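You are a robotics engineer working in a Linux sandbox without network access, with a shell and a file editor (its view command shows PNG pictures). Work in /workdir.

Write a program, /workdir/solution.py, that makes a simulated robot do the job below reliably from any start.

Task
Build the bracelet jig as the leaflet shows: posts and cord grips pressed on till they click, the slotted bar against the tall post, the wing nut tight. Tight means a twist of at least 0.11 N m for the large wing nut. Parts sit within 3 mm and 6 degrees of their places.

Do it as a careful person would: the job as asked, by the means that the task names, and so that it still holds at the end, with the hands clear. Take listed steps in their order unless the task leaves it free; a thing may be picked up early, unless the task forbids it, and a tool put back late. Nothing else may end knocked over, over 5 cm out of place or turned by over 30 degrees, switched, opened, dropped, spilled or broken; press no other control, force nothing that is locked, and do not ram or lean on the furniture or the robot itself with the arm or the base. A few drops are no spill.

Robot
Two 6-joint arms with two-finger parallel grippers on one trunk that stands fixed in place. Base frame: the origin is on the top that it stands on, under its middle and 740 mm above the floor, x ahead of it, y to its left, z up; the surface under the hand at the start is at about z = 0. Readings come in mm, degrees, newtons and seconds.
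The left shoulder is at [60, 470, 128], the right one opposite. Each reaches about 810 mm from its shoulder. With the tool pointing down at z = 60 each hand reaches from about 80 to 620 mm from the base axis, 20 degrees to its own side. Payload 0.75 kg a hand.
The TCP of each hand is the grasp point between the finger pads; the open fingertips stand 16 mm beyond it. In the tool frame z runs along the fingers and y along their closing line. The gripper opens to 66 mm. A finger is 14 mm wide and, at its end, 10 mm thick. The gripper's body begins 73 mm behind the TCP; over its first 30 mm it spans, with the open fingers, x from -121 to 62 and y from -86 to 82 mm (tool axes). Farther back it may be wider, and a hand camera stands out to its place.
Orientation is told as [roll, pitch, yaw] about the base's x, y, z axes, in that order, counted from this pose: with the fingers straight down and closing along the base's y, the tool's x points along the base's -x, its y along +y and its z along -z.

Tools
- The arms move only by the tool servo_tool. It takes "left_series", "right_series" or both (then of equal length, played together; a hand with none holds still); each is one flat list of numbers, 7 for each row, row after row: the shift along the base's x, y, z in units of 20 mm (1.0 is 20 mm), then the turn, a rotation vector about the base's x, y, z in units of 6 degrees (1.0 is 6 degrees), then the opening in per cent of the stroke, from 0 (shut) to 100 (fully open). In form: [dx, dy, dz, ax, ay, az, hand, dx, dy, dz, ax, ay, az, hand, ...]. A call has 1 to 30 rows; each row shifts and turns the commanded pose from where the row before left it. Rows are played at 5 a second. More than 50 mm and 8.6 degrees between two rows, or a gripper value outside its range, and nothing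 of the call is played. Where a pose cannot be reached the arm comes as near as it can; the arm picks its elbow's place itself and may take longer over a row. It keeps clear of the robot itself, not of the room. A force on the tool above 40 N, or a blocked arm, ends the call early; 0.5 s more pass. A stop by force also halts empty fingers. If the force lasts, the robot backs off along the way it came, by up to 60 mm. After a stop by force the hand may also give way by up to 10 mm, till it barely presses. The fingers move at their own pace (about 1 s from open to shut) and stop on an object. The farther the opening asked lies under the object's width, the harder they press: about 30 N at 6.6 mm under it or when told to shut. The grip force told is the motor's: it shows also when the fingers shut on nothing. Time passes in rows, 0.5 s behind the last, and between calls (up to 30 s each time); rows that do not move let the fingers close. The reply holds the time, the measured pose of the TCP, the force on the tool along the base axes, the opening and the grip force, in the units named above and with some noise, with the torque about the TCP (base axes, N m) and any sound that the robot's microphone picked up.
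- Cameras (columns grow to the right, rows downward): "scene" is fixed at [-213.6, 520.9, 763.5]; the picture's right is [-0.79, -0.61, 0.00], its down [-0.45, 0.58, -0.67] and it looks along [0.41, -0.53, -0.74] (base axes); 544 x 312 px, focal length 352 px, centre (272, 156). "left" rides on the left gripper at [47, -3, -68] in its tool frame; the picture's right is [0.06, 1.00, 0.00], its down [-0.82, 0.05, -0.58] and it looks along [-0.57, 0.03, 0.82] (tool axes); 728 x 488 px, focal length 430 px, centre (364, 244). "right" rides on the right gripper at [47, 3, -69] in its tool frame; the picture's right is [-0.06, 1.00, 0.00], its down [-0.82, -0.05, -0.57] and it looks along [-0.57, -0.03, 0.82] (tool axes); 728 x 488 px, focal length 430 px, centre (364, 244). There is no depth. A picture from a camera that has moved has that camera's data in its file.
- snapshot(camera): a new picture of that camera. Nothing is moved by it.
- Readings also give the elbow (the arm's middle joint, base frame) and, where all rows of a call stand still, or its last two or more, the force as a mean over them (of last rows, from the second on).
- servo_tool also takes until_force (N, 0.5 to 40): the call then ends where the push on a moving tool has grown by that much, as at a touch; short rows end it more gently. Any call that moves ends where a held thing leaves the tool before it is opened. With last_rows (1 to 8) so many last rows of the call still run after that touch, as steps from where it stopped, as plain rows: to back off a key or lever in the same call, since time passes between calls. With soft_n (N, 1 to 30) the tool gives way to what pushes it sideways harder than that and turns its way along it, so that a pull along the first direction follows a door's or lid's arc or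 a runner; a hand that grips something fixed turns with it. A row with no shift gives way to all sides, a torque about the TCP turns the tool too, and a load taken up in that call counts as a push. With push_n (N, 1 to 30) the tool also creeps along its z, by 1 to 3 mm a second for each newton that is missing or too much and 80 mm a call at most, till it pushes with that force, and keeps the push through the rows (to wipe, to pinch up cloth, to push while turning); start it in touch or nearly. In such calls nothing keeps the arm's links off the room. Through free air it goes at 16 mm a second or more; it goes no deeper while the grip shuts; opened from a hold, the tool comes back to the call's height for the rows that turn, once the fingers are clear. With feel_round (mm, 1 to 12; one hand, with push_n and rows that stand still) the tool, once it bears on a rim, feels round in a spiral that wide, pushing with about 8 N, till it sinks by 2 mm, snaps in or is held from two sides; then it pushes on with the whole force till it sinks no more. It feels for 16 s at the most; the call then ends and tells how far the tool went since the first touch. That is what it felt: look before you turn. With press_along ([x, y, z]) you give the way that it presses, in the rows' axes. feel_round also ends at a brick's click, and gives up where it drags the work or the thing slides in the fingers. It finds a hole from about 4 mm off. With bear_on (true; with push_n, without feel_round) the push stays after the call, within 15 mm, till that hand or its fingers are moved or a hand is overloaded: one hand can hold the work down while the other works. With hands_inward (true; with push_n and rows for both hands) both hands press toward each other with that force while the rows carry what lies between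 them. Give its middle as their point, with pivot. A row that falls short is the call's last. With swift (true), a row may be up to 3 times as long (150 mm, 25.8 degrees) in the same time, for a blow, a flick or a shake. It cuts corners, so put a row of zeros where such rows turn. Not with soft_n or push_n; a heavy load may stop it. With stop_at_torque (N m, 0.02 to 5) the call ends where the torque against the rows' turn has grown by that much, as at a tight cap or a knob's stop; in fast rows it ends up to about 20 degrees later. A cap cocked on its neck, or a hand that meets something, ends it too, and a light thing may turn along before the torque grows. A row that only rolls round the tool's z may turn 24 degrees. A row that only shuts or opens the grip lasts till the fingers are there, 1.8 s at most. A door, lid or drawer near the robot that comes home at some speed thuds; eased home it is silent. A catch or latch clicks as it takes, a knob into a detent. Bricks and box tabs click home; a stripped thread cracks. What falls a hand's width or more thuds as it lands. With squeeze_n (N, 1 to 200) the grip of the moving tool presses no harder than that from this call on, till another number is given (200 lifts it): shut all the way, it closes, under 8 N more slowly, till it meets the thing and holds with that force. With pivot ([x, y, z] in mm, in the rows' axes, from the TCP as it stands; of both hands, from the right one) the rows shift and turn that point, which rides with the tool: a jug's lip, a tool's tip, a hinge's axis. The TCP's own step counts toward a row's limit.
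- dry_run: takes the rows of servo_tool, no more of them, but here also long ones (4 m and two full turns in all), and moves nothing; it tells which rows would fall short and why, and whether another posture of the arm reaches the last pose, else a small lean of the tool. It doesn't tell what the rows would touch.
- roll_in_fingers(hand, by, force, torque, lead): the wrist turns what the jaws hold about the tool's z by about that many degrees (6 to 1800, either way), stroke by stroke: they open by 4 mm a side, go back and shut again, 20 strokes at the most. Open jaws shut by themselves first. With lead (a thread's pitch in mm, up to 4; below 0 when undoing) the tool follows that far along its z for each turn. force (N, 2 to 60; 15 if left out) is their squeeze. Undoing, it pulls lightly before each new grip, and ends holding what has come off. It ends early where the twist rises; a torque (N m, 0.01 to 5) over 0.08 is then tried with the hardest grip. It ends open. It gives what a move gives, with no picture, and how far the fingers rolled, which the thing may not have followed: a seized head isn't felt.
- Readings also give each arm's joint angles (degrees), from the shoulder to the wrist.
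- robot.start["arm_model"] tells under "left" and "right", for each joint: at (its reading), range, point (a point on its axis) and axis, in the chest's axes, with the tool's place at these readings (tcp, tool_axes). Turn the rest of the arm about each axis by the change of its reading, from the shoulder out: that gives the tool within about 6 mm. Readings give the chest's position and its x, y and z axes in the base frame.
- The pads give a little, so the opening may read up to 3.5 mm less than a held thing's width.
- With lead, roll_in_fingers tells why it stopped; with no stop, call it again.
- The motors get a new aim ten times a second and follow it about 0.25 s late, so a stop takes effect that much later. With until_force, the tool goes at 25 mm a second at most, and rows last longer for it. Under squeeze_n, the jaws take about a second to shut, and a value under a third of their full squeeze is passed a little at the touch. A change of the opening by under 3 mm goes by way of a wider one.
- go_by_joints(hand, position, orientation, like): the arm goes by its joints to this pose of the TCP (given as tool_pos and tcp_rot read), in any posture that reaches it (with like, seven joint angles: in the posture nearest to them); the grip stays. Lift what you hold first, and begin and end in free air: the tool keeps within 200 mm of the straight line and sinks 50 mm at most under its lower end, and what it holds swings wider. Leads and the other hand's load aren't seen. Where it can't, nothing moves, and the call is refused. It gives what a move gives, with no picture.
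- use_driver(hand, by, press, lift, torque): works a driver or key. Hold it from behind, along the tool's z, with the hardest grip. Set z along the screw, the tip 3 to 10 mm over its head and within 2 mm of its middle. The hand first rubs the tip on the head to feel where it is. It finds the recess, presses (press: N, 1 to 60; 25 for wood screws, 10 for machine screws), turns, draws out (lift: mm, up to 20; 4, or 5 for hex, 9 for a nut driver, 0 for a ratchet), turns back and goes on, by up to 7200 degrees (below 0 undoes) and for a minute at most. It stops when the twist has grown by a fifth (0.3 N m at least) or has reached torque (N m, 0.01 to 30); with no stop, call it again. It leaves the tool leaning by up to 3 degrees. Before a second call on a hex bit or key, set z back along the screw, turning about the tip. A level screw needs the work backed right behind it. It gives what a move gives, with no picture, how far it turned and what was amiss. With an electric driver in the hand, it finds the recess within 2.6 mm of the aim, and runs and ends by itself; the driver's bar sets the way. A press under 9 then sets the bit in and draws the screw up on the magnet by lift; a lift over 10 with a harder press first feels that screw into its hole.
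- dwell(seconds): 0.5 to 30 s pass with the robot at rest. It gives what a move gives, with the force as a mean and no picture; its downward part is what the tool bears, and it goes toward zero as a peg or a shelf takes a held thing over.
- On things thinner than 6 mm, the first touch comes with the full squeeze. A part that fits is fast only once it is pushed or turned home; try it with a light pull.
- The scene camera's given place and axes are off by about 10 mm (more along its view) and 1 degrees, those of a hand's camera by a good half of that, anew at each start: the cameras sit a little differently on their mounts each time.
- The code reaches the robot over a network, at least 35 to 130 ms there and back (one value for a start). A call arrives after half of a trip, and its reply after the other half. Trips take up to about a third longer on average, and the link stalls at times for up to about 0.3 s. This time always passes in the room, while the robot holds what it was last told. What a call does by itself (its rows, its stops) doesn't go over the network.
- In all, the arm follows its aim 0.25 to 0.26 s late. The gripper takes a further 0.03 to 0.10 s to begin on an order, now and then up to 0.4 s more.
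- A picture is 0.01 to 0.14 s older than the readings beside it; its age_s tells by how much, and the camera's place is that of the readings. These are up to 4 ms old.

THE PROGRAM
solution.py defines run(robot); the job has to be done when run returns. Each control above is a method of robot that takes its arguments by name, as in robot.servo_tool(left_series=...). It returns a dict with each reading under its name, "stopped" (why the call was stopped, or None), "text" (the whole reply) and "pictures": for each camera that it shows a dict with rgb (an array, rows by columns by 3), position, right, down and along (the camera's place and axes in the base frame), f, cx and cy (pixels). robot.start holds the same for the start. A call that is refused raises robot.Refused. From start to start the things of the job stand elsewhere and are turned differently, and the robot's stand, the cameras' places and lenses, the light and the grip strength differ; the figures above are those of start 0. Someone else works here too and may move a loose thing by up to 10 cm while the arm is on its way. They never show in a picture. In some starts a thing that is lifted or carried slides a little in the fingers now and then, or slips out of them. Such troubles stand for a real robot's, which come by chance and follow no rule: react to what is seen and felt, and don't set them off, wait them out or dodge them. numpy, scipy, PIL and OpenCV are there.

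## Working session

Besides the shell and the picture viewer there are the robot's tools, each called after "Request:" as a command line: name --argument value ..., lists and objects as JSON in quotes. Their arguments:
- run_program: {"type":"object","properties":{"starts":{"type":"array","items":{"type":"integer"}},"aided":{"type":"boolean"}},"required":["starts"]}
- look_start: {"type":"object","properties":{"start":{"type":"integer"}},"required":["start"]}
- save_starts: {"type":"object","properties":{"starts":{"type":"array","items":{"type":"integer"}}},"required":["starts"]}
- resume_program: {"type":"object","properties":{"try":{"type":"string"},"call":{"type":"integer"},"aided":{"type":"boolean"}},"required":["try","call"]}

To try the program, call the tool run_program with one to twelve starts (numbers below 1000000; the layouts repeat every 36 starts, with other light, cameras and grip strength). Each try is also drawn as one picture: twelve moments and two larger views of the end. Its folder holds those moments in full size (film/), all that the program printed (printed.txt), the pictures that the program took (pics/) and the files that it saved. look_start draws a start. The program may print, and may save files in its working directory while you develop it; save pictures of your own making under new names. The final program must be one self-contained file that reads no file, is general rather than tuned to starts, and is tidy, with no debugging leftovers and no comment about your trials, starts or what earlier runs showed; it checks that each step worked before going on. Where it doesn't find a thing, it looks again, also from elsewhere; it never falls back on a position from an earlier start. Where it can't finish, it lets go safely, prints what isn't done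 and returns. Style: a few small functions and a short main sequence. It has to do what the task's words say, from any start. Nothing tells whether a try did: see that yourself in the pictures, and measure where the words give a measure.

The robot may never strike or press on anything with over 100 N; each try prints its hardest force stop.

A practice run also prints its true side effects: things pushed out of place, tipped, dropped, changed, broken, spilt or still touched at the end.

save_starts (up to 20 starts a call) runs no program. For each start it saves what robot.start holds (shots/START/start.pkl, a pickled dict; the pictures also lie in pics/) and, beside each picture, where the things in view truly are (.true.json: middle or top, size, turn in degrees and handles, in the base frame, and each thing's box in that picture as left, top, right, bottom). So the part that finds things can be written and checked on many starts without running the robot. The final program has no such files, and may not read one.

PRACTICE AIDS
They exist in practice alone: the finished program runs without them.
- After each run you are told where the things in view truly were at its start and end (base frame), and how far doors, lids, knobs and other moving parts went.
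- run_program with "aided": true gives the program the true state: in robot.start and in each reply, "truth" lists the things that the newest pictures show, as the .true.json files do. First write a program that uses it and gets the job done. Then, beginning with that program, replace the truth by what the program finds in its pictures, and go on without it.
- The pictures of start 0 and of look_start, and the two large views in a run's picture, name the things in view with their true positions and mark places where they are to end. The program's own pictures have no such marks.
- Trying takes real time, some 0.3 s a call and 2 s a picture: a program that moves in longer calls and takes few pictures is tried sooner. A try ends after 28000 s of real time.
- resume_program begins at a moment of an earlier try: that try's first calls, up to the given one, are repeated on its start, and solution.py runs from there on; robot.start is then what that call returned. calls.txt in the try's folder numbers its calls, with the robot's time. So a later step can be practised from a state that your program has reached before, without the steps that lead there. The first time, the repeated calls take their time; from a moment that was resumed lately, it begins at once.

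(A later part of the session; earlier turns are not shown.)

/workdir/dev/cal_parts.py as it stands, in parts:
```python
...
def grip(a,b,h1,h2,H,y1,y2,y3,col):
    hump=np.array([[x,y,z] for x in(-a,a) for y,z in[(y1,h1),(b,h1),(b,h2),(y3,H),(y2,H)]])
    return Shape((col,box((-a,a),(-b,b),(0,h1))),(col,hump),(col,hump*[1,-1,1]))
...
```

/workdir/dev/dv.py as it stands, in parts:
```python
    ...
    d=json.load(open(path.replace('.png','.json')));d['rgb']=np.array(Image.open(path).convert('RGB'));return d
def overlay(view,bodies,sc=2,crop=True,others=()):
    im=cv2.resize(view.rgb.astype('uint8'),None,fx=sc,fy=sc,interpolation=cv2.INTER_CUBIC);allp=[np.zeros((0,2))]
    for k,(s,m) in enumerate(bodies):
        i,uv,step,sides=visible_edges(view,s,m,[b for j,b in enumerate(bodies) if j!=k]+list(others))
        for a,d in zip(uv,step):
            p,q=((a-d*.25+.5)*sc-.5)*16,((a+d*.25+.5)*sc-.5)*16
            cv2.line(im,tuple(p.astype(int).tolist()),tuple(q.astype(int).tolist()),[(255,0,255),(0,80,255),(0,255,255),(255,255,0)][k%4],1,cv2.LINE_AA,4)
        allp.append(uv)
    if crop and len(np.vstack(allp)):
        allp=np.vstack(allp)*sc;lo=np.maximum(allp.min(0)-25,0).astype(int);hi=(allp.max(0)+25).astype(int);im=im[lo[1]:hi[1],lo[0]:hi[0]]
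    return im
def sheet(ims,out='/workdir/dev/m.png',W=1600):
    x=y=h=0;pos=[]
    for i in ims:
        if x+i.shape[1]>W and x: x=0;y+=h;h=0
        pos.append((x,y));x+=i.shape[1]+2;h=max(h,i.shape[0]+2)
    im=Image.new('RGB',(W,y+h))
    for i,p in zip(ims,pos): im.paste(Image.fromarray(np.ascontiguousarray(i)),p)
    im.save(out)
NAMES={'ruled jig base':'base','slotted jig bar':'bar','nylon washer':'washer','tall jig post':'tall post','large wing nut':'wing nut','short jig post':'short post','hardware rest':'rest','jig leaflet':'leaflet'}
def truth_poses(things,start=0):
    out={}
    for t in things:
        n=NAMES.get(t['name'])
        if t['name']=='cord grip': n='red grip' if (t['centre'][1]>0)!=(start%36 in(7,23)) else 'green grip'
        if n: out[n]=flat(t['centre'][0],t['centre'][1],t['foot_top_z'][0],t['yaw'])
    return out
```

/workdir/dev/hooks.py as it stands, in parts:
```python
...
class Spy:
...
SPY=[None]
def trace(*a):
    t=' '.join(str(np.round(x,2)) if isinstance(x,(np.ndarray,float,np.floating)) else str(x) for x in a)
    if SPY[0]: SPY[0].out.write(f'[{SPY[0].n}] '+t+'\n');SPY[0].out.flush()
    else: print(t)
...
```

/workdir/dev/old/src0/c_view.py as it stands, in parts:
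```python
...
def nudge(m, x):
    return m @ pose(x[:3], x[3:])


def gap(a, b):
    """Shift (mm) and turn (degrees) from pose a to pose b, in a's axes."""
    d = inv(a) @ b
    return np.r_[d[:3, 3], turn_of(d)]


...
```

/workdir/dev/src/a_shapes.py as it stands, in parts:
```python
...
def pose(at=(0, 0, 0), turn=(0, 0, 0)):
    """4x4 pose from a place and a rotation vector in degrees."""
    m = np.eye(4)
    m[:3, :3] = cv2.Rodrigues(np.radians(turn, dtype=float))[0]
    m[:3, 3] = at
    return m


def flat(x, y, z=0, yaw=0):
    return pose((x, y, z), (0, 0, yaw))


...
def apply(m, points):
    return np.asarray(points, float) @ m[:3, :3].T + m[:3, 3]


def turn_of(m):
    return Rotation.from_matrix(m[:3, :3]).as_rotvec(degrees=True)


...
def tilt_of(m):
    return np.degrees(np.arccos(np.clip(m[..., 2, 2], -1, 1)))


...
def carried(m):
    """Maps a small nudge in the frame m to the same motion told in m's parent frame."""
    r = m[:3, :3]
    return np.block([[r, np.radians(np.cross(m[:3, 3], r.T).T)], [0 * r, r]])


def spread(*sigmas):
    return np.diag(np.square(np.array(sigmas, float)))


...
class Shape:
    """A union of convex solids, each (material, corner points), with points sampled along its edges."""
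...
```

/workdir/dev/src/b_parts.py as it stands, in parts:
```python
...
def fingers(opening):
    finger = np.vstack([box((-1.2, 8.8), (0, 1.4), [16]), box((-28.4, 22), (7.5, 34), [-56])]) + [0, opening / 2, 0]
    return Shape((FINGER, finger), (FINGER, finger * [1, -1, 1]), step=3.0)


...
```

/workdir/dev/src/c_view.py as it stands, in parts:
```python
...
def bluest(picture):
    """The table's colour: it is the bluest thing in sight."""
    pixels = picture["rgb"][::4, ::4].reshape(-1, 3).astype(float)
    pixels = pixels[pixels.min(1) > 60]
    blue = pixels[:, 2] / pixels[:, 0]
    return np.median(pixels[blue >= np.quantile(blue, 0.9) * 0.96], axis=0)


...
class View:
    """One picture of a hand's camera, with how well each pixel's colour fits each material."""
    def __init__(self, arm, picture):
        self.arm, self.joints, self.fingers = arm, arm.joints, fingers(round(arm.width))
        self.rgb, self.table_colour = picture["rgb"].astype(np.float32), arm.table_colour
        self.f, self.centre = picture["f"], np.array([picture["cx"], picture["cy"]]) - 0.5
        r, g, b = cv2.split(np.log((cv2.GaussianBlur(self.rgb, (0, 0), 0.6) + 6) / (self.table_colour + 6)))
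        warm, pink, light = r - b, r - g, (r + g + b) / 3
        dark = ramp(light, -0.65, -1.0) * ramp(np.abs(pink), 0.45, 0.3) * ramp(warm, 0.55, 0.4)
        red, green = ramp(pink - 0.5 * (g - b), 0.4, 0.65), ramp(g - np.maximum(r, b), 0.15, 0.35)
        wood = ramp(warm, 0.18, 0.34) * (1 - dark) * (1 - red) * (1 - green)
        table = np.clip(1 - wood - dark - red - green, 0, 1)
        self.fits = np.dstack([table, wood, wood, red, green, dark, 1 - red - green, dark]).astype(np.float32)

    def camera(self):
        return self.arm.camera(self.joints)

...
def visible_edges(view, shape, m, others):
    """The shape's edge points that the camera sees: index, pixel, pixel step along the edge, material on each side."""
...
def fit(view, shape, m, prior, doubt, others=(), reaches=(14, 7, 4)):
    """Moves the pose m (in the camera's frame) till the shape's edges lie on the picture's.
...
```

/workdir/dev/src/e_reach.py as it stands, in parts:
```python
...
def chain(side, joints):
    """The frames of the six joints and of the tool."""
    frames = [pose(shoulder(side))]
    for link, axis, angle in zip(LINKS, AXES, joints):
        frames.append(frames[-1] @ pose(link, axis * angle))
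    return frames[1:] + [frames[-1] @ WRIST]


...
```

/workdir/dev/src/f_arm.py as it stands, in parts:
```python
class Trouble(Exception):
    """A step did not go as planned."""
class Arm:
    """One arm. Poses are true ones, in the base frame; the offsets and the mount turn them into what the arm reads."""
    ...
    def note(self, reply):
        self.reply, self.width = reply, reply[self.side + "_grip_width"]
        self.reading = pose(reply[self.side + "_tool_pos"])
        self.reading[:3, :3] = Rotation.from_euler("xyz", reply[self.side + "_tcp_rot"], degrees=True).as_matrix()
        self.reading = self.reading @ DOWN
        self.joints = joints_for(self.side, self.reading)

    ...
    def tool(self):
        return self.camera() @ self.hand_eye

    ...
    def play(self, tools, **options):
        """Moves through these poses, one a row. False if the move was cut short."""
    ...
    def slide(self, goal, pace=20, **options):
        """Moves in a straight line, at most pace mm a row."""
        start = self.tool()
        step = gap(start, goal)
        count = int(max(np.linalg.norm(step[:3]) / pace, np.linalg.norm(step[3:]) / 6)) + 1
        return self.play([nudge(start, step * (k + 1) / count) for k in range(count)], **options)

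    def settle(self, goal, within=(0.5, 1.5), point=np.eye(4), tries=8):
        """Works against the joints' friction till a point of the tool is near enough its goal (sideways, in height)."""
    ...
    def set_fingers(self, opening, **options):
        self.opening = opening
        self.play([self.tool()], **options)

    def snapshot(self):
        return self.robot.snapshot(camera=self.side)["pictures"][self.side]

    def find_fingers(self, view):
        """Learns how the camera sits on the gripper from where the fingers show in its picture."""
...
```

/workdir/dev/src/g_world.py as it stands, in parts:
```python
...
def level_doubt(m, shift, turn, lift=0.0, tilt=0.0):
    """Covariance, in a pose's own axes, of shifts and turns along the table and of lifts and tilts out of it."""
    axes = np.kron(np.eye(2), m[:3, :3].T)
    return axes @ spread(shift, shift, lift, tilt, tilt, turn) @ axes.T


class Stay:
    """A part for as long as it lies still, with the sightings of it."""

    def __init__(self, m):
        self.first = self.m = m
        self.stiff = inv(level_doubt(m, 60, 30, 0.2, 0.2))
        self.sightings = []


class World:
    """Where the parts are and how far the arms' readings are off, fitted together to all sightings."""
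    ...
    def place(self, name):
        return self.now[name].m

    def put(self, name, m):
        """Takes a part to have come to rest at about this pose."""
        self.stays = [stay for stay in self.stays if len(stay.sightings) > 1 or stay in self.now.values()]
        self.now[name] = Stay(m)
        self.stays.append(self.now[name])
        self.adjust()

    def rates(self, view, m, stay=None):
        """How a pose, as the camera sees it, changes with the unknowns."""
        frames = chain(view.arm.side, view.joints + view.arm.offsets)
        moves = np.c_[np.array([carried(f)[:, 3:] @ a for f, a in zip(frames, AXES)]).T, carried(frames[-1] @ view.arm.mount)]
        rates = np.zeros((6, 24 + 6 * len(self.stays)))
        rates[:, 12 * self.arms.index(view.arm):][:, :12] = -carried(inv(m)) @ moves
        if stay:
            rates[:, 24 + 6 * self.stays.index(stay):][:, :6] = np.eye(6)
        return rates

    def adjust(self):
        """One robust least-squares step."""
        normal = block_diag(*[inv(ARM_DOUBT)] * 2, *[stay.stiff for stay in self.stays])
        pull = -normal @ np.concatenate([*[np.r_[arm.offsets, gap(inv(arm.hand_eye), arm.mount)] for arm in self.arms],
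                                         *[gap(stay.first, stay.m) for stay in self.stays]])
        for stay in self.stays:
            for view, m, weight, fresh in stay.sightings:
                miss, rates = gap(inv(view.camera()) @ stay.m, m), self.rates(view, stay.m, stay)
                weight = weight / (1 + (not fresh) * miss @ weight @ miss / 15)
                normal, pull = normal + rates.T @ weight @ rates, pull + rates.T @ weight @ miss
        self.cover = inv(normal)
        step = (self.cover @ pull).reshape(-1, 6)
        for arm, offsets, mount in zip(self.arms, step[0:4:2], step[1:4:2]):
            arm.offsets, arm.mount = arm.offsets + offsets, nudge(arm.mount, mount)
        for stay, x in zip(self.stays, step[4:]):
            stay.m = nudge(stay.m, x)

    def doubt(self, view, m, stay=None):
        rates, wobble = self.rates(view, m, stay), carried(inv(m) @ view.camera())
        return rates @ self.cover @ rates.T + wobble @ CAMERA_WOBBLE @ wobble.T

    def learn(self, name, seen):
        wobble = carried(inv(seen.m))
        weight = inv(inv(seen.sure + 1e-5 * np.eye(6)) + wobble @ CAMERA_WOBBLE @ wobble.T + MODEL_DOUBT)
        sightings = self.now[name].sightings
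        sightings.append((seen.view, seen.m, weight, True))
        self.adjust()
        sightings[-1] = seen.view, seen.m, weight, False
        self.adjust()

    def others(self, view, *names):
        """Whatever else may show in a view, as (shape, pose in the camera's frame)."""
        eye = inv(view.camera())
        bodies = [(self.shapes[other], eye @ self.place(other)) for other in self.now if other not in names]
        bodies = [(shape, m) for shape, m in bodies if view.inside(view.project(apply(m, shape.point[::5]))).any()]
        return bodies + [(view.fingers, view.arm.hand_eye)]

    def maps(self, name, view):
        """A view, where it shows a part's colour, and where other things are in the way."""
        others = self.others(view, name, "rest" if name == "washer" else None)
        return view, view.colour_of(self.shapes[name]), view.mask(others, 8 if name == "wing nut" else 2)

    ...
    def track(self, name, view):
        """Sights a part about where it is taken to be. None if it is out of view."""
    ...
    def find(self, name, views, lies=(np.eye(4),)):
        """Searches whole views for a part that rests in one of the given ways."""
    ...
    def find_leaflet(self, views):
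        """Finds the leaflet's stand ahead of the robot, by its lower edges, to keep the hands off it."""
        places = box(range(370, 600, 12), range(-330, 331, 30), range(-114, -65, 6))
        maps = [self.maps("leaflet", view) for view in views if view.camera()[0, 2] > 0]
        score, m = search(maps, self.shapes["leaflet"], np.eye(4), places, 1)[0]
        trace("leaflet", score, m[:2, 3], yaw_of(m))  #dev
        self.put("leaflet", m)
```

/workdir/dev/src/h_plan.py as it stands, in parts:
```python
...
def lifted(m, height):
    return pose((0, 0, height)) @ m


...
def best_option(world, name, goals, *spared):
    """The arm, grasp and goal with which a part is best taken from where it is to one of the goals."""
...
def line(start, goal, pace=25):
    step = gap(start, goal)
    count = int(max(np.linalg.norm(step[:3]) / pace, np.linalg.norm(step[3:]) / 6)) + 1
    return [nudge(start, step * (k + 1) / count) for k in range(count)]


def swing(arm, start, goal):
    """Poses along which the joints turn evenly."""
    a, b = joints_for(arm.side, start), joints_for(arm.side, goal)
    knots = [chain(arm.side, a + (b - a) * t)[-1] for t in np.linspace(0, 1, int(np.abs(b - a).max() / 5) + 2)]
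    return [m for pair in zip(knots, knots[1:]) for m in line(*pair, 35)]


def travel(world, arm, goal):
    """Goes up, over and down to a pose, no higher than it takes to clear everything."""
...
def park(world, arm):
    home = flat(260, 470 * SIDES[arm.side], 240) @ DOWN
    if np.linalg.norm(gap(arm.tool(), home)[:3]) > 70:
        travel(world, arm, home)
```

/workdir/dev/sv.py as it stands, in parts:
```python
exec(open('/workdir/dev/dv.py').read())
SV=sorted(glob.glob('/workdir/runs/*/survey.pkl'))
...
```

```bash
cd /workdir/dev; python3 - <<'E'
p='/workdir/dev/src/g_world.py';s=open(p).read()
s=s.replace('''    def __init__(self, m):
        self.first = self.m = m
        self.stiff = inv(level_doubt(m, 60, 30, 0.2, 0.2))''','''    def __init__(self, m, shift):
        self.first = self.m = m
        self.stiff = inv(level_doubt(m, shift, shift / 2, 0.2, 0.2))''')
s=s.replace('def put(self, name, m):','def put(self, name, m, shift=60):').replace('Stay(m)\n','Stay(m, shift)\n')
s=s.replace('''    def rates(self, view, m, stay=None):''','''    def rates(self, arm, joints, m, stay=None):''').replace('''        frames = chain(view.arm.side, view.joints + view.arm.offsets)''','''        frames = chain(arm.side, joints + arm.offsets)''').replace('carried(frames[-1] @ view.arm.mount)','carried(frames[-1] @ arm.mount)').replace('self.arms.index(view.arm)','self.arms.index(arm)')
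s=s.replace('''            for view, m, weight, fresh in stay.sightings:
                miss, rates = gap(inv(view.camera()) @ stay.m, m), self.rates(view, stay.m, stay)''','''            for arm, joints, m, weight, fresh in stay.sightings:
                miss, rates = gap(inv(arm.camera(joints)) @ stay.m, m), self.rates(arm, joints, stay.m, stay)''')
s=s.replace('rates, wobble = self.rates(view, m, stay),','rates, wobble = self.rates(view.arm, view.joints, m, stay),')
s=s.replace('sightings.append((seen.view, seen.m, weight, True))','sightings.append([seen.view.arm, seen.view.joints, seen.m, weight, True])').replace('sightings[-1] = seen.view, seen.m, weight, False','sightings[-1][-1] = False')
s=s.replace('''        return bodies + [(view.fingers, view.arm.hand_eye)]''','''        if view.held and view.held not in names:
            bodies.append((SHAPES[view.held], view.arm.hand_eye @ view.arm.grip))
        return bodies + [(view.fingers, view.arm.hand_eye)]''')
open(p,'w').write(s)
p='/workdir/dev/src/c_view.py';s=open(p).read()
s=s.replace('self.arm, self.joints, self.fingers = arm, arm.joints, fingers(round(arm.width))','self.arm, self.joints, self.held, self.fingers = arm, arm.joints, arm.held, fingers(round(arm.width))')
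open(p,'w').write(s)
p='/workdir/dev/src/f_arm.py';s=open(p).read()
s=s.replace('''        start = self.tool()
        step = gap(start, goal)
        count = int(max(np.linalg.norm(step[:3]) / pace, np.linalg.norm(step[3:]) / 6)) + 1
        return self.play([nudge(start, step * (k + 1) / count) for k in range(count)], **options)
''','''        return self.play(line(self.tool(), goal, pace), **options)
''')
open(p,'w').write(s)
E
cat > src/i_steps.py <<'E'


SEATS = {"tall post": flat(-95, 0, 29.8), "bar": flat(9, 0, 29.8), "washer": flat(42, 0, 40.6), "wing nut": flat(42, 0, 43.6),
         "short post": flat(95, 0, 40.6), "red grip": flat(-95, 0, 77.8), "green grip": flat(95, 0, 77.6)}
LOOKOUTS = (200, 65, 0, 20), (200, 340, 0, 20), (115, 300, -50, 10), (145, 205, 140, 10), (145, 35, 140, 10)
HALF_TURN = flat(0, 0, 0, 180)


def survey(world):
    views = []
    park(world, world.arms[1])
    for arm in world.arms:
        side, shots = SIDES[arm.side], []
        for x, y, yaw, pitch in LOOKOUTS:
            arm.play(swing(arm, arm.tool(), flat(x, y * side, 240, yaw * side) @ pose(turn=(0, pitch, 0)) @ DOWN))
            shots.append((arm.joints, arm.snapshot()))
        arm.table_colour = np.median([bluest(picture) for _, picture in shots], axis=0)
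        for arm.joints, picture in shots:
            views.append(View(arm, picture))
        any(arm.find_fingers(view) for view in views[-5:])
        park(world, arm)
    for name in ("bar", "base", "rest", "red grip", "green grip", "tall post", "short post", "washer", "wing nut"):
        if name == "wing nut":
            world.find_leaflet(views)
        ok = world.find(name, views, [pose((0, 0, 16 * (name == "washer")))])
        trace("found", name, ok and world.place(name)[:3, 3])  #dev


def look(world, arm, name):
    """Takes a picture, checks what the hand holds in it, and gives the pose of a part as that picture shows it."""
    view = View(arm, arm.snapshot())
    if arm.held:
        m, others = arm.hand_eye @ arm.grip, world.others(view, arm.held)
        doubt = carried(inv(arm.grip) @ pose(PINCH)) @ spread(2, 0.5, 2, 1, 4, 1.5) @ carried(inv(arm.grip) @ pose(PINCH)).T
        m2, support, _ = fit(view, SHAPES[arm.held], m, m, doubt, others, (25, 14, 7, 4))
        trace("held", arm.held, support, gap(m, m2))  #dev
        arm.grip = inv(arm.hand_eye) @ m2
    seen = world.track(name, view)
    trace("look", name, seen and (np.array(seen[:2]), gap(inv(view.camera()) @ world.place(name), seen.m)))  #dev
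    shot(world, view, name, seen)  #dev
    if not seen or seen.score < 0.6:
        raise Trouble(f"the {name} is not where it was")
    world.learn(name, seen)
    return view.camera() @ seen.m


def pick(world, name, option):
    arm, grasp = option.arm, option.grasp
    for other in world.arms:
        if other is not arm:
            park(world, other)
    arm.opening = min(grasp.width + 16, 66)
    travel(world, arm, lifted(world.place(name) @ grasp.tool, 70))
    m = look(world, arm, name)
    arm.settle(lifted(m @ grasp.tool, 25), (1, 4))
    m = look(world, arm, name)
    ok = arm.settle(m @ grasp.tool, (1, 1))
    arm.set_fingers(0)
    trace("grip", ok, arm.width, gap(m @ grasp.tool, arm.tool()))  #dev
    arm.held, arm.grip = name, inv(arm.tool()) @ m
    arm.grip[1, 3] = inv(grasp.tool)[1, 3]
    world.now.pop(name)
    arm.slide(lifted(arm.tool(), 25))


def line_up(world, arm, seat):
    """Brings the held part to a pose told in the base's frame."""
    travel(world, arm, lifted(world.place("base") @ seat @ inv(arm.grip), 30))
    for _ in range(4):
        goal = look(world, arm, "base") @ seat @ inv(arm.grip)
        miss = gap(goal @ arm.grip, arm.tool() @ arm.grip)
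        trace("miss", miss)  #dev
        if np.hypot(*miss[:2]) < 0.7 and abs(miss[2]) < 3 and np.abs(miss[3:]).max() < 1.5:
            break
        arm.settle(goal, point=arm.grip[:, 3:] * [0, 0, 0, 1])


def join(world, name, seat):
    base = world.shapes["base"]
    part = SHAPES[name]
    world.shapes["base"] = Shape(*base.solids, *[(kind, apply(seat, points)) for kind, points in part.solids],
                                 hulls=base.hulls + [q @ inv(seat) for q in part.hulls])
    world.put("base", world.place("base"), 4)


def let_go(arm, width):
    arm.set_fingers(min(width + 14, 66))
    arm.held = None
    arm.slide(lifted(arm.tool(), 45))
E
cat >> hooks.py <<'E'
def overlay(view,bodies,sc=2,crop=True,others=()):
    im=cv2.resize(view.rgb.astype('uint8'),None,fx=sc,fy=sc,interpolation=cv2.INTER_CUBIC);allp=[np.zeros((0,2))]
    for k,(s,m) in enumerate(bodies):
        i,uv,step,sides=visible_edges(view,s,m,[b for j,b in enumerate(bodies) if j!=k]+list(others))
        for a,d in zip(uv,step):
            p,q=((a-d*.25+.5)*sc-.5)*16,((a+d*.25+.5)*sc-.5)*16
            cv2.line(im,tuple(p.astype(int).tolist()),tuple(q.astype(int).tolist()),[(255,0,255),(0,80,255),(0,255,255),(255,255,0)][k%4],1,cv2.LINE_AA,4)
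        allp.append(uv)
    if crop and len(np.vstack(allp)):
        allp=np.vstack(allp)*sc;lo=np.maximum(allp.min(0)-25,0).astype(int);hi=(allp.max(0)+25).astype(int);im=im[lo[1]:hi[1],lo[0]:hi[0]]
    return im
def shot(world,view,name,seen):
    if not SPY[0]: return
    a=view.arm;B=[(world.shapes[name],seen.m if seen else inv(view.camera())@world.place(name))] if name in world.now else []
    if a.held and a.held!=name: B.append((SHAPES[a.held],a.hand_eye@a.grip))
    cv2.imwrite(f'o{SPY[0].n:03d}.jpg',overlay(view,B,1,False,[(view.fingers,a.hand_eye)])[...,::-1],[cv2.IMWRITE_JPEG_QUALITY,92])
    if SPY[0].truth: trace('   truth',' '.join(f"{t['name'][:12]}:{t['centre']}y{t['yaw']}t{t['tilt']}z{t['foot_top_z']}".replace('.0','').replace(' ','') for t in SPY[0].truth if any(k and k.split()[-1] in t['name'] for k in (name,a.held)) ))
def _st(o): return {k:v for k,v in o.__dict__.items() if k not in('robot','reply')}
def checkpoint(world):
    if not SPY[0]: return
    d=dict(shapes={k:v.__dict__ for k,v in world.shapes.items() if v is not SHAPES.get(k)},arms=[_st(a) for a in world.arms],
      stays=[{**s.__dict__,'sightings':[[world.arms.index(x[0]),*x[1:]] for x in s.sightings]} for s in world.stays],now={k:world.stays.index(v) for k,v in world.now.items()},
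      rest={k:v for k,v in world.__dict__.items() if k not in('shapes','arms','stays','now')},n=SPY[0].n,time=max(a.reply['time'] for a in world.arms))
    pickle.dump(d,open(f'ck{SPY[0].n:03d}.pkl','wb'));trace('CHECKPOINT')
def restore(robot,f):
    d=pickle.load(open(f,'rb'));arms=[]
    for s in d['arms']:
        a=Arm.__new__(Arm);a.__dict__.update(s);a.robot=robot;a.reply=robot.start;arms.append(a)
    w=World.__new__(World);w.__dict__.update(d['rest']);w.arms=arms;w.shapes=dict(SHAPES);w.stays=[]
    for k,v in d['shapes'].items(): w.shapes[k]=Shape.__new__(Shape);w.shapes[k].__dict__.update(v)
    for s in d['stays']:
        t=Stay.__new__(Stay);t.__dict__.update(s);t.sightings=[[arms[x[0]],*x[1:]] for x in s['sightings']];w.stays.append(t)
    w.now={k:w.stays[i] for k,i in d['now'].items()}
    if robot is SPY[0]: robot.n=d['n']
    return w
E
python3 - <<'E'
p='/workdir/dev/dv.py';s=open(p).read()
a=s.index('def overlay');b=s.index('def sheet');open(p,'w').write(s[:a]+s[b:])
E
cat > ../solution.py <<'E'
import glob
for f in sorted(glob.glob('/workdir/dev/src/*.py'))+['/workdir/dev/hooks.py']: exec(compile(open(f).read(),f,'exec'))
def run(robot):
    robot=SPY[0]=Spy(robot);world=World([Arm(robot,s) for s in SIDES])
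    survey(world);checkpoint(world)
    n='tall post';seats=[SEATS[n],SEATS[n]@HALF_TURN]
    o=best_option(world,n,[world.place('base')@s for s in seats],'base');arm=o.arm
    trace('option',o.cost,arm.side,o.grasp.width,tilt_of(o.grasp.tool))
    pick(world,n,o);checkpoint(world)
    line_up(world,arm,lifted(seats[o.goal],16));checkpoint(world)
    arm.slide(lifted(arm.tool(),-22),pace=3,until_force=8)
    look(world,arm,'base');checkpoint(world)
    arm.play([arm.tool()]*8,push_n=20,press_along=[0,0,-1])
    look(world,arm,'base');checkpoint(world)
    let_go(arm,o.grasp.width);join(world,n,SEATS[n]);look(world,arm,'base');checkpoint(world)
E
cat > om.py <<'E'
import sys,glob,cv2,numpy as np
exec(open('/workdir/dev/dv.py').read())
d=sorted(glob.glob(f'/workdir/runs/{sys.argv[1]}*'))[-1];sc=float(sys.argv[2]);fs=[f'{d}/o{int(n):03d}.jpg' for n in sys.argv[3:]] or sorted(glob.glob(d+'/o*.jpg'))
ims=[]
for f in fs:
    im=cv2.resize(cv2.imread(f)[...,::-1],None,fx=sc,fy=sc,interpolation=cv2.INTER_AREA);cv2.putText(im,f[-7:-4],(2,14),0,.5,(255,255,0));ims.append(im)
sheet(ims,W=min(1600,len(ims)*(ims[0].shape[1]+2)))
E
```

```text
(no output)
```

Request:
run_program --starts '[10]' --aided true

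```text
start 10: the program ran to its end; ended at 123 s after 54 calls; force stops 0; side effects: none; picture: runs/013_start10/film.png
truly, at the start (base frame, mm): ruled jig base middle [243.0, -13.0, 27.0], turned -1.0 degrees; slotted jig bar middle [204.0, 145.0, 12.0], turned -88.0 degrees; nylon washer middle [225.0, -134.0, 18.0], turned -68.0 degrees; tall jig post middle [117.0, -225.0, 29.0], turned 122.0 degrees; large wing nut middle [308.0, -196.0, 8.0], turned 71.0 degrees; short jig post middle [40.0, 188.0, 23.0], turned 82.0 degrees; cord grip middle [103.0, 266.0, 12.0], turned -48.0 degrees; cord grip middle [207.0, -305.0, 12.0], turned 116.0 degrees; jig leaflet middle [502.0, 138.0, 133.0], turned -96.0 degrees; hardware rest middle [235.0, -159.0, 8.0], turned -68.0 degrees; masking tape roll middle [570.0, 450.0, 12.0], turned -90.0 degrees
truly, at the end (base frame, mm): ruled jig base middle [243.0, -13.0, 27.0], turned -1.0 degrees; slotted jig bar middle [204.0, 145.0, 12.0], turned -88.0 degrees; tall jig post middle [148.0, -7.0, 71.0], turned 0.0 degrees; short jig post middle [40.0, 188.0, 23.0], turned 82.0 degrees; cord grip middle [103.0, 266.0, 12.0], turned -48.0 degrees; sealed paste pot middle [550.0, 550.0, 42.0], turned -90.0 degrees; jig leaflet middle [502.0, 138.0, 133.0], turned -96.0 degrees; masking tape roll middle [570.0, 450.0, 12.0], turned -90.0 degrees
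```

```bash
cd /workdir/dev; grep -v "  try" ../runs/013_start10/trace.txt | sed -n '15,200p' | cut -c1-330; python3 om.py 013 0.54
```

```text
   #19 servo r n16 d[-85.9  36.8  -2.8]  -> [114.0, -302.6, 241.4] [0.1, 10.7, 49.8] F[2.7, 4.3, 4.1] Tz0.01 w65.9 
   #21 servo r n30 d[29.3 88.2 -2.1]  -> [142.4, -218.7, 236.5] [-0.9, 6.1, -155.5] F[-2.1, -6.0, -3.1] Tz-0.08 w65.9 
   #22 servo r n3 d[1.7 9.4 0.7]  -> [143.4, -208.6, 236.9] [0.8, 8.0, -140.0] F[-1.0, -5.0, -3.3] Tz-0.04 w65.9 
   #24 servo r n8 d[  1.6 173.6   3.1]  -> [146.1, -33.1, 238.0] [0.1, 9.9, -139.3] F[-0.1, -5.5, -0.9] Tz0.02 w65.9 
[25] fingers right 0.99 [-2.62 -4.43  1.13 -0.06 -0.27 -0.11]
[25] travel right [ 260. -470.  240.] 18
   #26 servo r n30 d[ 166.9 -242.9   21.6]  -> [313.9, -272.3, 260.4] [-4.5, 3.0, 106.3] F[6.6, 5.6, 3.1] Tz0.01 w65.9 
   #27 servo r n28 d[ -53.  -194.   -19.6]  -> [260.3, -468.9, 245.7] [-1.0, 1.4, -0.1] F[5.5, 0.5, 3.2] Tz0.01 w65.9 
[27] found bar [209.04 145.73  -0.  ]
[27] found base [244.58 -14.33  -0.02]
[27] found rest [ 235.04 -160.33   -0.02]
[27] found red grip [103.69 264.58  -0.01]
[27] found green grip [ 206.15 -307.18   -0.01]
[27] found tall post [ 116.48 -225.88    0.  ]
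[27] found short post [ 40.57 186.39  -0.  ]
[27] found washer [ 224.77 -135.1    16.  ]
[27] leaflet 0.41 [539.4  89.8] -95.77
[27] found wing nut [ 306.97 -198.05   -0.  ]
[27] CHECKPOINT
[27] option 0.0 right 18 180.0
[27] travel right [ 113.64 -227.35  126.01] 18
   #28 servo r n30 d[-26.8 142.6   1.1]  -> [229.9, -328.8, 244.9] [0.8, -0.1, 108.7] F[-2.0, -2.5, -3.2] Tz0.0 w34.1 
   #29 servo r n30 d[-125.1  101.8  -24.3]  -> [107.2, -226.3, 222.3] [-1.7, 0.0, -142.3] F[0.7, 0.2, 3.3] Tz-0.01 w34.1 
   #30 servo r n4 d[  0.4   0.1 -96.9]  -> [106.4, -225.5, 126.2] [-1.6, 0.2, -142.4] F[0.5, 0.1, 4.0] Tz0.02 w34.1 
[31] look tall post (array([0.79, 1.  ]), array([ 2.11, -0.92,  3.04,  0.01, -0.14,  0.18]))
[31]    truth talljigpos:[117,-225,29]y122t0z[0,58] shortjigpo:[40,188,23]y82t0z[0,47]
   #32 servo r n3 d[  2.5   3.4 -42.5]  -> [109.1, -221.5, 82.5] [-2.3, 0.8, -142.7] F[-0.2, 0.3, 3.6] Tz0.04 w34.1 
[33] look tall post (array([0.91, 1.  ]), array([ 1.21,  0.2 ,  1.38, -0.  , -0.16,  0.17]))
[33]    truth talljigpos:[117,-225,29]y122t0z[0,58] shortjigpo:[40,188,23]y82t0z[0,47]
   #34 servo r n2 d[ -0.5  -0.3 -24.2]  -> [109.5, -221.4, 58.6] [-2.3, 0.8, -142.3] F[0.2, 1.8, 3.5] Tz-0.01 w34.1 
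   #35 servo r n1 d[-0. -0. -0.]  -> [109.1, -222.9, 57.4] [-2.2, 0.7, -142.3] F[1.0, 3.7, 2.0] Tz-0.05 w17.1 
[35] grip True 17.1 [-0.2   1.19  0.9  -0.03 -0.21 -0.12]
   #36 servo r n2 d[-0.3 -0.1 25. ]  -> [108.5, -224.9, 76.2] [-1.7, 0.1, -142.2] F[-0.9, 0.8, -6.2] Tz-0.03 w17.1 
[36] CHECKPOINT
[36] travel right [147.04 -11.17 131.01] 18
   #37 servo r n29 d[ 34.6 218.4  57.8]  -> [144.8, -6.3, 134.9] [0.0, 0.0, 96.2] F[-1.4, -11.9, -3.7] Tz-0.02 w17.1 
[38] held tall post 0.85 [ 0.69 -0.1  -0.4  -0.24 -0.67 -0.12]
[38] look base (array([0.94, 0.61]), array([-1.25,  0.33,  0.62,  0.29,  0.12, -0.04]))
[38]    truth ruledjigba:[243,-13,27]y-1t0z[0,54] talljigpos:[151,-13,105]y0t2z[75,135] shortjigpo:[40,188,23]y82t0z[0,47]
[38] miss [ 4.41 -1.28 30.04 -2.05 -1.76 -0.06]
   #39 servo r n2 d[ -2.6  -0.2 -29.6]  -> [139.1, -4.1, 108.6] [1.2, -2.0, 96.2] F[0.1, 3.9, 3.3] Tz0.03 w17.1 
   #40 servo r n1 d[ 3.1 -2.4 -3.3]  -> [142.6, -6.5, 102.2] [2.1, -2.2, 95.5] F[2.2, 5.3, 2.1] Tz0.0 w17.1 
   #41 servo r n1 d[-0.4 -0.   3.1]  -> [143.5, -6.9, 101.9] [1.5, -2.0, 95.9] F[2.3, 6.9, -0.1] Tz0.03 w17.1 
   #42 servo r n1 d[-1.3  0.4  3.4]  -> [142.2, -7.5, 102.0] [1.5, -1.8, 96.2] F[1.0, 3.0, -3.3] Tz0.0 w17.1 
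   #43 servo r n1 d[-0.   1.   3.3]  -> [142.1, -7.1, 102.5] [1.4, -2.0, 96.3] F[2.4, 13.8, -0.6] Tz0.06 w17.1 
   #44 servo r n1 d[0.1 0.6 2.8]  -> [142.0, -7.6, 103.4] [1.5, -1.9, 96.3] F[-0.2, 0.6, -6.2] Tz-0.03 w17.1 
   #45 servo r n1 d[0.2 1.1 1.9]  -> [141.8, -6.9, 105.1] [1.5, -2.0, 95.9] F[0.0, 1.1, -5.7] Tz-0.02 w17.1 
   #46 servo r n1 d[0.4 0.4 0.2]  -> [142.5, -6.3, 106.0] [1.3, -2.2, 95.9] F[1.7, 6.9, -2.1] Tz-0.02 w17.1 
[47] held tall post 0.86 [-0.2  -0.02  0.01 -0.01  0.18  0.09]
[47] look base (array([0.91, 0.49]), array([-0.46,  0.69,  0.5 ,  0.44,  0.1 , -0.02]))
[47]    truth ruledjigba:[243,-13,27]y-1t0z[0,54] talljigpos:[148,-13,76]y-1t0z[47,105] shortjigpo:[40,188,23]y82t0z[0,47]
[47] miss [ 0.31 -0.09  0.54 -0.24  0.09 -0.09]
[47] CHECKPOINT
   #48 servo r n8 d[  0.1   0.2 -22. ] {'until_force': 8} -> [142.5, -4.3, 104.0] [1.2, -3.0, 95.9] F[1.0, 6.6, 0.1] Tz0.02 w17.1 stopped in row 4 (right hand): the force on the tool changed by as much as was asked; the commanded pose now lies on the row's line, as far along as the tool got
[49] held tall post 0.86 [-0.02 -0.02 -0.02 -0.03  0.03 -0.  ]
[49] look base (array([0.91, 0.51]), array([-0.28,  0.36,  0.39,  0.4 ,  0.15, -0.02]))
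[49]    truth ruledjigba:[243,-13,27]y-1t0z[0,54] talljigpos:[148,-10,73]y-1t1z[44,103] shortjigpo:[40,188,23]y82t0z[0,47]
[49] CHECKPOINT
   #50 servo r n8 d[-0.  0. -0.] {'push_n': 20, 'press_along': [0, 0, -1]} -> [142.3, 0.2, 100.0] [0.5, -6.0, 96.1] F[-0.3, 1.8, 21.4] Tz0.03 w17.1 
[51] held tall post 0.87 [-0.38 -5.    1.22 -5.36  0.43 -0.11]
[51] look base (array([0.92, 0.48]), array([-0.85,  1.08, -0.34,  0.03,  0.27, -0.08]))
[51]    truth ruledjigba:[243,-13,27]y-1t0z[0,54] talljigpos:[148,-7,71]y0t1z[41,100] shortjigpo:[40,188,23]y82t0z[0,47]
[51] CHECKPOINT
   #52 servo r n1 d[ 0. -0.  0.]  -> [142.4, -4.2, 85.3] [0.8, -4.4, 96.1] F[-0.2, 1.7, 5.2] Tz-0.05 w31.8 
   #53 servo r n3 d[-0.3 -0.4 45. ]  -> [142.4, -6.2, 114.6] [1.3, -2.6, 96.1] F[0.2, 2.6, -6.3] Tz0.0 w31.8 
[54] look base (array([0.63, 0.67]), array([ 0.37,  0.62,  0.41,  0.75,  0.09, -0.22]))
[54]    truth ruledjigba:[243,-13,27]y-1t0z[0,54]
[54] CHECKPOINT
```

View /workdir/dev/m.png

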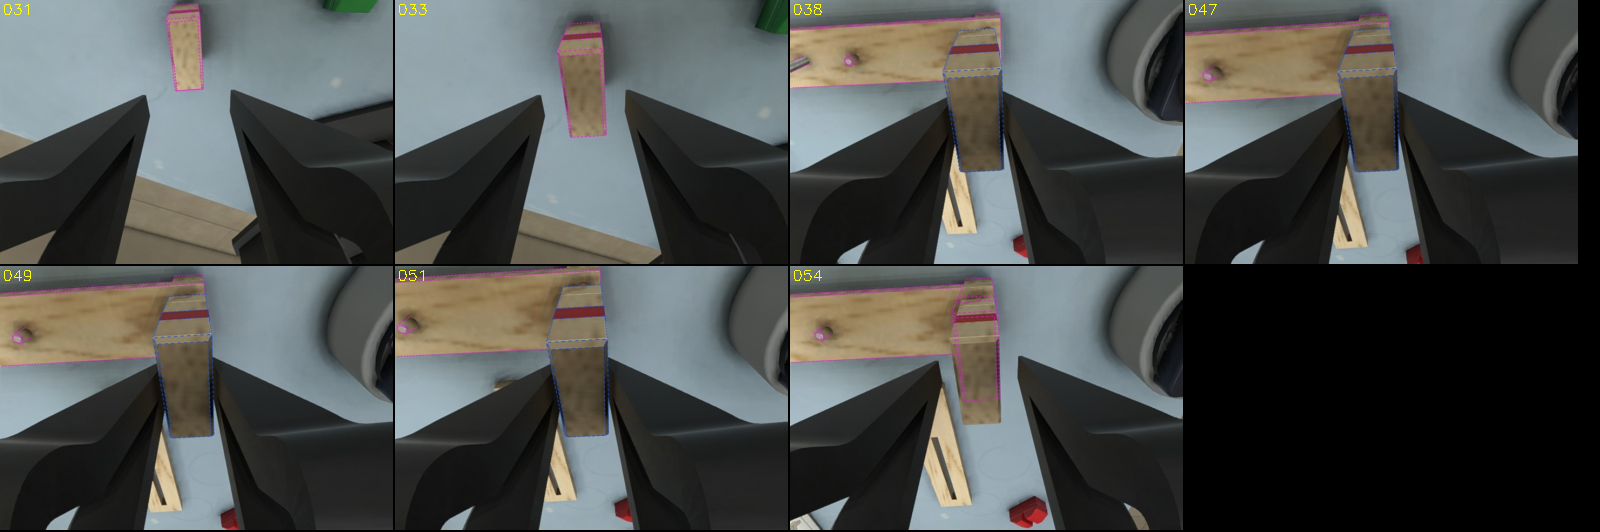

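```bash
cd /workdir/dev; cp ../solution.py exp1.py; cat > ../solution.py <<'E'
import glob
for f in sorted(glob.glob('/workdir/dev/src/*.py'))+['/workdir/dev/hooks.py']: exec(compile(open(f).read(),f,'exec'))
def run(robot):
    robot=SPY[0]=Spy(robot);A=[Arm(robot,s) for s in SIDES];D=[]
    for a in A[::-1]: a.play(swing(a,a.tool(),flat(260,470*SIDES[a.side],240)@DOWN))
    for a,(x,y,z,yaw) in [(A[1],(150,-10,150,96)),(A[1],(150,-250,150,0)),(A[0],(280,200,150,-30))]:
        a.play(swing(a,a.tool(),flat(x,y,z,yaw)@DOWN));E=[];tot=np.zeros(6)
        for st in [1]*7+[-1]*14+[1]*14+[-1]*7:
            dq=st*np.array([.088,.176,.176,.176,.176,.176]);tot=tot+dq
            p,q=a.reading,chain(a.side,a.joints+dq)[-1]
            a.note(robot.servo_tool(**{a.side+'_series':[*(q-p)[:3,3]/20,*turn_of(q@inv(p))/6,100]}))
            E.append((tot,a.joints,np.r_[a.reply[a.side+'_contact_force'],a.reply[a.side+'_torque']],a.reply[a.side+'_joint angles']))
        D.append((a.side,E))
    pickle.dump(D,open('hyst.pkl','wb'))
E
```

```text
(no output)
```

Request:
run_program --starts '[10,4]' --aided true

```text
start 10: the program ran to its end; ended at 128 s after 131 calls; force stops 0; side effects: none; picture: runs/014_start10/film.png
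truly, at the start (base frame, mm): ruled jig base middle [243.0, -13.0, 27.0], turned -1.0 degrees; slotted jig bar middle [204.0, 145.0, 12.0], turned -88.0 degrees; nylon washer middle [225.0, -134.0, 18.0], turned -68.0 degrees; tall jig post middle [117.0, -225.0, 29.0], turned 122.0 degrees; large wing nut middle [308.0, -196.0, 8.0], turned 71.0 degrees; short jig post middle [40.0, 188.0, 23.0], turned 82.0 degrees; cord grip middle [103.0, 266.0, 12.0], turned -48.0 degrees; cord grip middle [207.0, -305.0, 12.0], turned 116.0 degrees; jig leaflet middle [502.0, 138.0, 133.0], turned -96.0 degrees; hardware rest middle [235.0, -159.0, 8.0], turned -68.0 degrees; masking tape roll middle [570.0, 450.0, 12.0], turned -90.0 degrees
truly, at the end (base frame, mm): ruled jig base middle [243.0, -13.0, 27.0], turned -1.0 degrees; slotted jig bar middle [204.0, 145.0, 12.0], turned -88.0 degrees; nylon washer middle [225.0, -134.0, 18.0], turned -68.0 degrees; tall jig post middle [117.0, -225.0, 29.0], turned 122.0 degrees; large wing nut middle [308.0, -196.0, 8.0], turned 71.0 degrees; short jig post middle [40.0, 188.0, 23.0], turned 82.0 degrees; cord grip middle [103.0, 266.0, 12.0], turned -48.0 degrees; cord grip middle [207.0, -305.0, 12.0], turned 116.0 degrees; hardware rest middle [235.0, -159.0, 8.0], turned -68.0 degrees; jig leaflet middle [502.0, 138.0, 133.0], turned -96.0 degrees; masking tape roll middle [570.0, 450.0, 12.0], turned -90.0 degrees

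start 4: the program ran to its end; ended at 123 s after 131 calls; force stops 0; side effects: none; picture: runs/014_start4/film.png
truly, at the start (base frame, mm): ruled jig base middle [171.0, -144.0, 27.0], turned 89.0 degrees; slotted jig bar middle [233.0, 119.0, 12.0], turned 99.0 degrees; nylon washer middle [255.0, -197.0, 18.0], turned -108.0 degrees; tall jig post middle [65.0, -156.0, 29.0], turned 138.0 degrees; large wing nut middle [309.0, -37.0, 8.0], turned 3.0 degrees; short jig post middle [87.0, 41.0, 23.0], turned -152.0 degrees; cord grip middle [145.0, 173.0, 12.0], turned 56.0 degrees; cord grip middle [97.0, -310.0, 12.0], turned 62.0 degrees; jig leaflet middle [491.0, -45.0, 133.0], turned -93.0 degrees; hardware rest middle [247.0, -223.0, 8.0], turned -108.0 degrees
truly, at the end (base frame, mm): ruled jig base middle [171.0, -144.0, 27.0], turned 89.0 degrees; slotted jig bar middle [233.0, 119.0, 12.0], turned 99.0 degrees; nylon washer middle [255.0, -197.0, 18.0], turned -108.0 degrees; tall jig post middle [65.0, -156.0, 29.0], turned 138.0 degrees; large wing nut middle [309.0, -37.0, 8.0], turned 3.0 degrees; short jig post middle [87.0, 41.0, 23.0], turned -152.0 degrees; cord grip middle [145.0, 173.0, 12.0], turned 56.0 degrees; cord grip middle [97.0, -310.0, 12.0], turned 62.0 degrees; hardware rest middle [247.0, -223.0, 8.0], turned -108.0 degrees; jig leaflet middle [491.0, -45.0, 133.0], turned -93.0 degrees; masking tape roll middle [570.0, 400.0, 12.0], turned -90.0 degrees
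```

```bash
cd /workdir/dev; cat > an8.py <<'E'
exec(open('/workdir/dev/dv.py').read())
def jac(side,q):
    F=chain(side,q);p=F[-1][:3,3];return np.array([np.r_[np.cross(f[:3,:3]@a,p-f[:3,3])/1000,f[:3,:3]@a] for f,a in zip(F,AXES)]).T
ims=[]
for f in sorted(glob.glob('/workdir/runs/014*/hyst.pkl')):
  for side,E in pickle.load(open(f,'rb')):
    c=np.array([e[0] for e in E]);q=np.array([e[1] for e in E]);t=np.array([-jac(side,e[1]).T@e[2] for e in E]);e=c-(q-q.mean(0));e-=(e[10:21].mean(0)+e[26:35].mean(0))/2
    up,dn=np.s_[30:35],np.s_[16:21]
    print(f[14:25],side,q.mean(0).round());print('  dead',(e[up].mean(0)-e[dn].mean(0))/2,'fric',(t[up].mean(0)-t[dn].mean(0))/2,'mid',(t[up].mean(0)+t[dn].mean(0))/2)
    k=[np.polyfit(e[:,j],t[:,j],1) for j in range(6)];print('  k Nm/deg',np.array(k)[:,0],'res',np.array([np.std(np.polyval(k[j],e[:,j])-t[:,j]) for j in range(6)]))
    if len(ims)<18:
      for j in range(6):
        im=np.full((200,260,3),255,'uint8');s=1/.176*(2 if j==0 else 1)*12
        P=np.c_[130+c[:,j]*s,100-(q[:,j]-q[:,j].mean())*s].astype('int32');cv2.polylines(im,[P],False,(0,0,255),1)
        for p in P: cv2.circle(im,tuple(p.tolist()),2,(0,0,255),-1)
        cv2.polylines(im,[np.c_[130+c[:,j]*s,100-(t[:,j]-t[:,j].mean())/np.abs(t[:,j]-t[:,j].mean()).max()*60].astype('int32')],False,(255,0,0),1);ims.append(im)
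sheet(ims)
E
python3 an8.py
```

```text
014_start10 right [ 79.  23. -15.   1.  83. -17.]
  dead [0.11 0.84 0.21 0.09 0.17 0.04] fric [ 0.09  1.29  0.3   0.08 -0.26  0.01] mid [ 0.13 -0.55 -0.03  0.04  0.22 -0.01]
  k Nm/deg [0.31 1.05 2.62 0.48 1.87 0.04] res [0.27 0.76 1.42 0.14 0.99 0.02]
014_start10 right [ 70. -20.  34.  -2.  78.  70.]
  dead [0.12 0.45 0.34 0.07 0.25 0.17] fric [0.09 0.84 0.99 0.16 0.24 0.03] mid [ 0.05 -0.12  0.1   0.02  0.13 -0.01]
  k Nm/deg [-0.09  1.73  3.34  0.62  1.08  0.08] res [0.15 0.35 0.69 0.13 0.34 0.03]
014_start10 left [-51.   0.  16.   0.  75. -21.]
  dead [0.08 0.62 0.33 0.16 0.18 0.17] fric [-0.05  1.16  0.63  0.05 -0.01  0.03] mid [-0.01 -0.22  0.17 -0.01  0.22 -0.01]
  k Nm/deg [-0.3   1.92  2.73  0.3   0.91  0.03] res [0.19 0.34 0.85 0.12 0.45 0.03]
014_start4/ right [ 79.  23. -15.   1.  84. -17.]
  dead [0.13 0.88 0.13 0.09 0.24 0.15] fric [ 0.06  1.45  0.35  0.06 -0.38  0.02] mid [ 0.01 -0.29  0.19  0.01  0.33 -0.  ]
  k Nm/deg [0.62 1.43 2.55 0.45 0.64 0.03] res [0.22 0.81 1.26 0.11 0.96 0.03]
014_start4/ right [ 70. -20.  33.  -3.  78.  71.]
  dead [0.04 0.48 0.31 0.12 0.28 0.06] fric [0.07 1.01 1.22 0.17 0.24 0.01] mid [-0.05 -0.18  0.06 -0.    0.17  0.02]
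  k Nm/deg [0.08 2.08 3.68 0.72 1.01 0.03] res [0.13 0.23 0.58 0.14 0.36 0.03]
014_start4/ left [-51.  -0.  17.   0.  74. -21.]
  dead [0.1  0.61 0.32 0.12 0.25 0.11] fric [0.08 1.26 0.97 0.13 0.15 0.02] mid [-0.03 -0.29  0.18 -0.06  0.25 -0.02]
  k Nm/deg [0.42 1.78 3.15 0.38 0.98 0.08] res [0.2  0.4  0.63 0.15 0.4  0.03]
```

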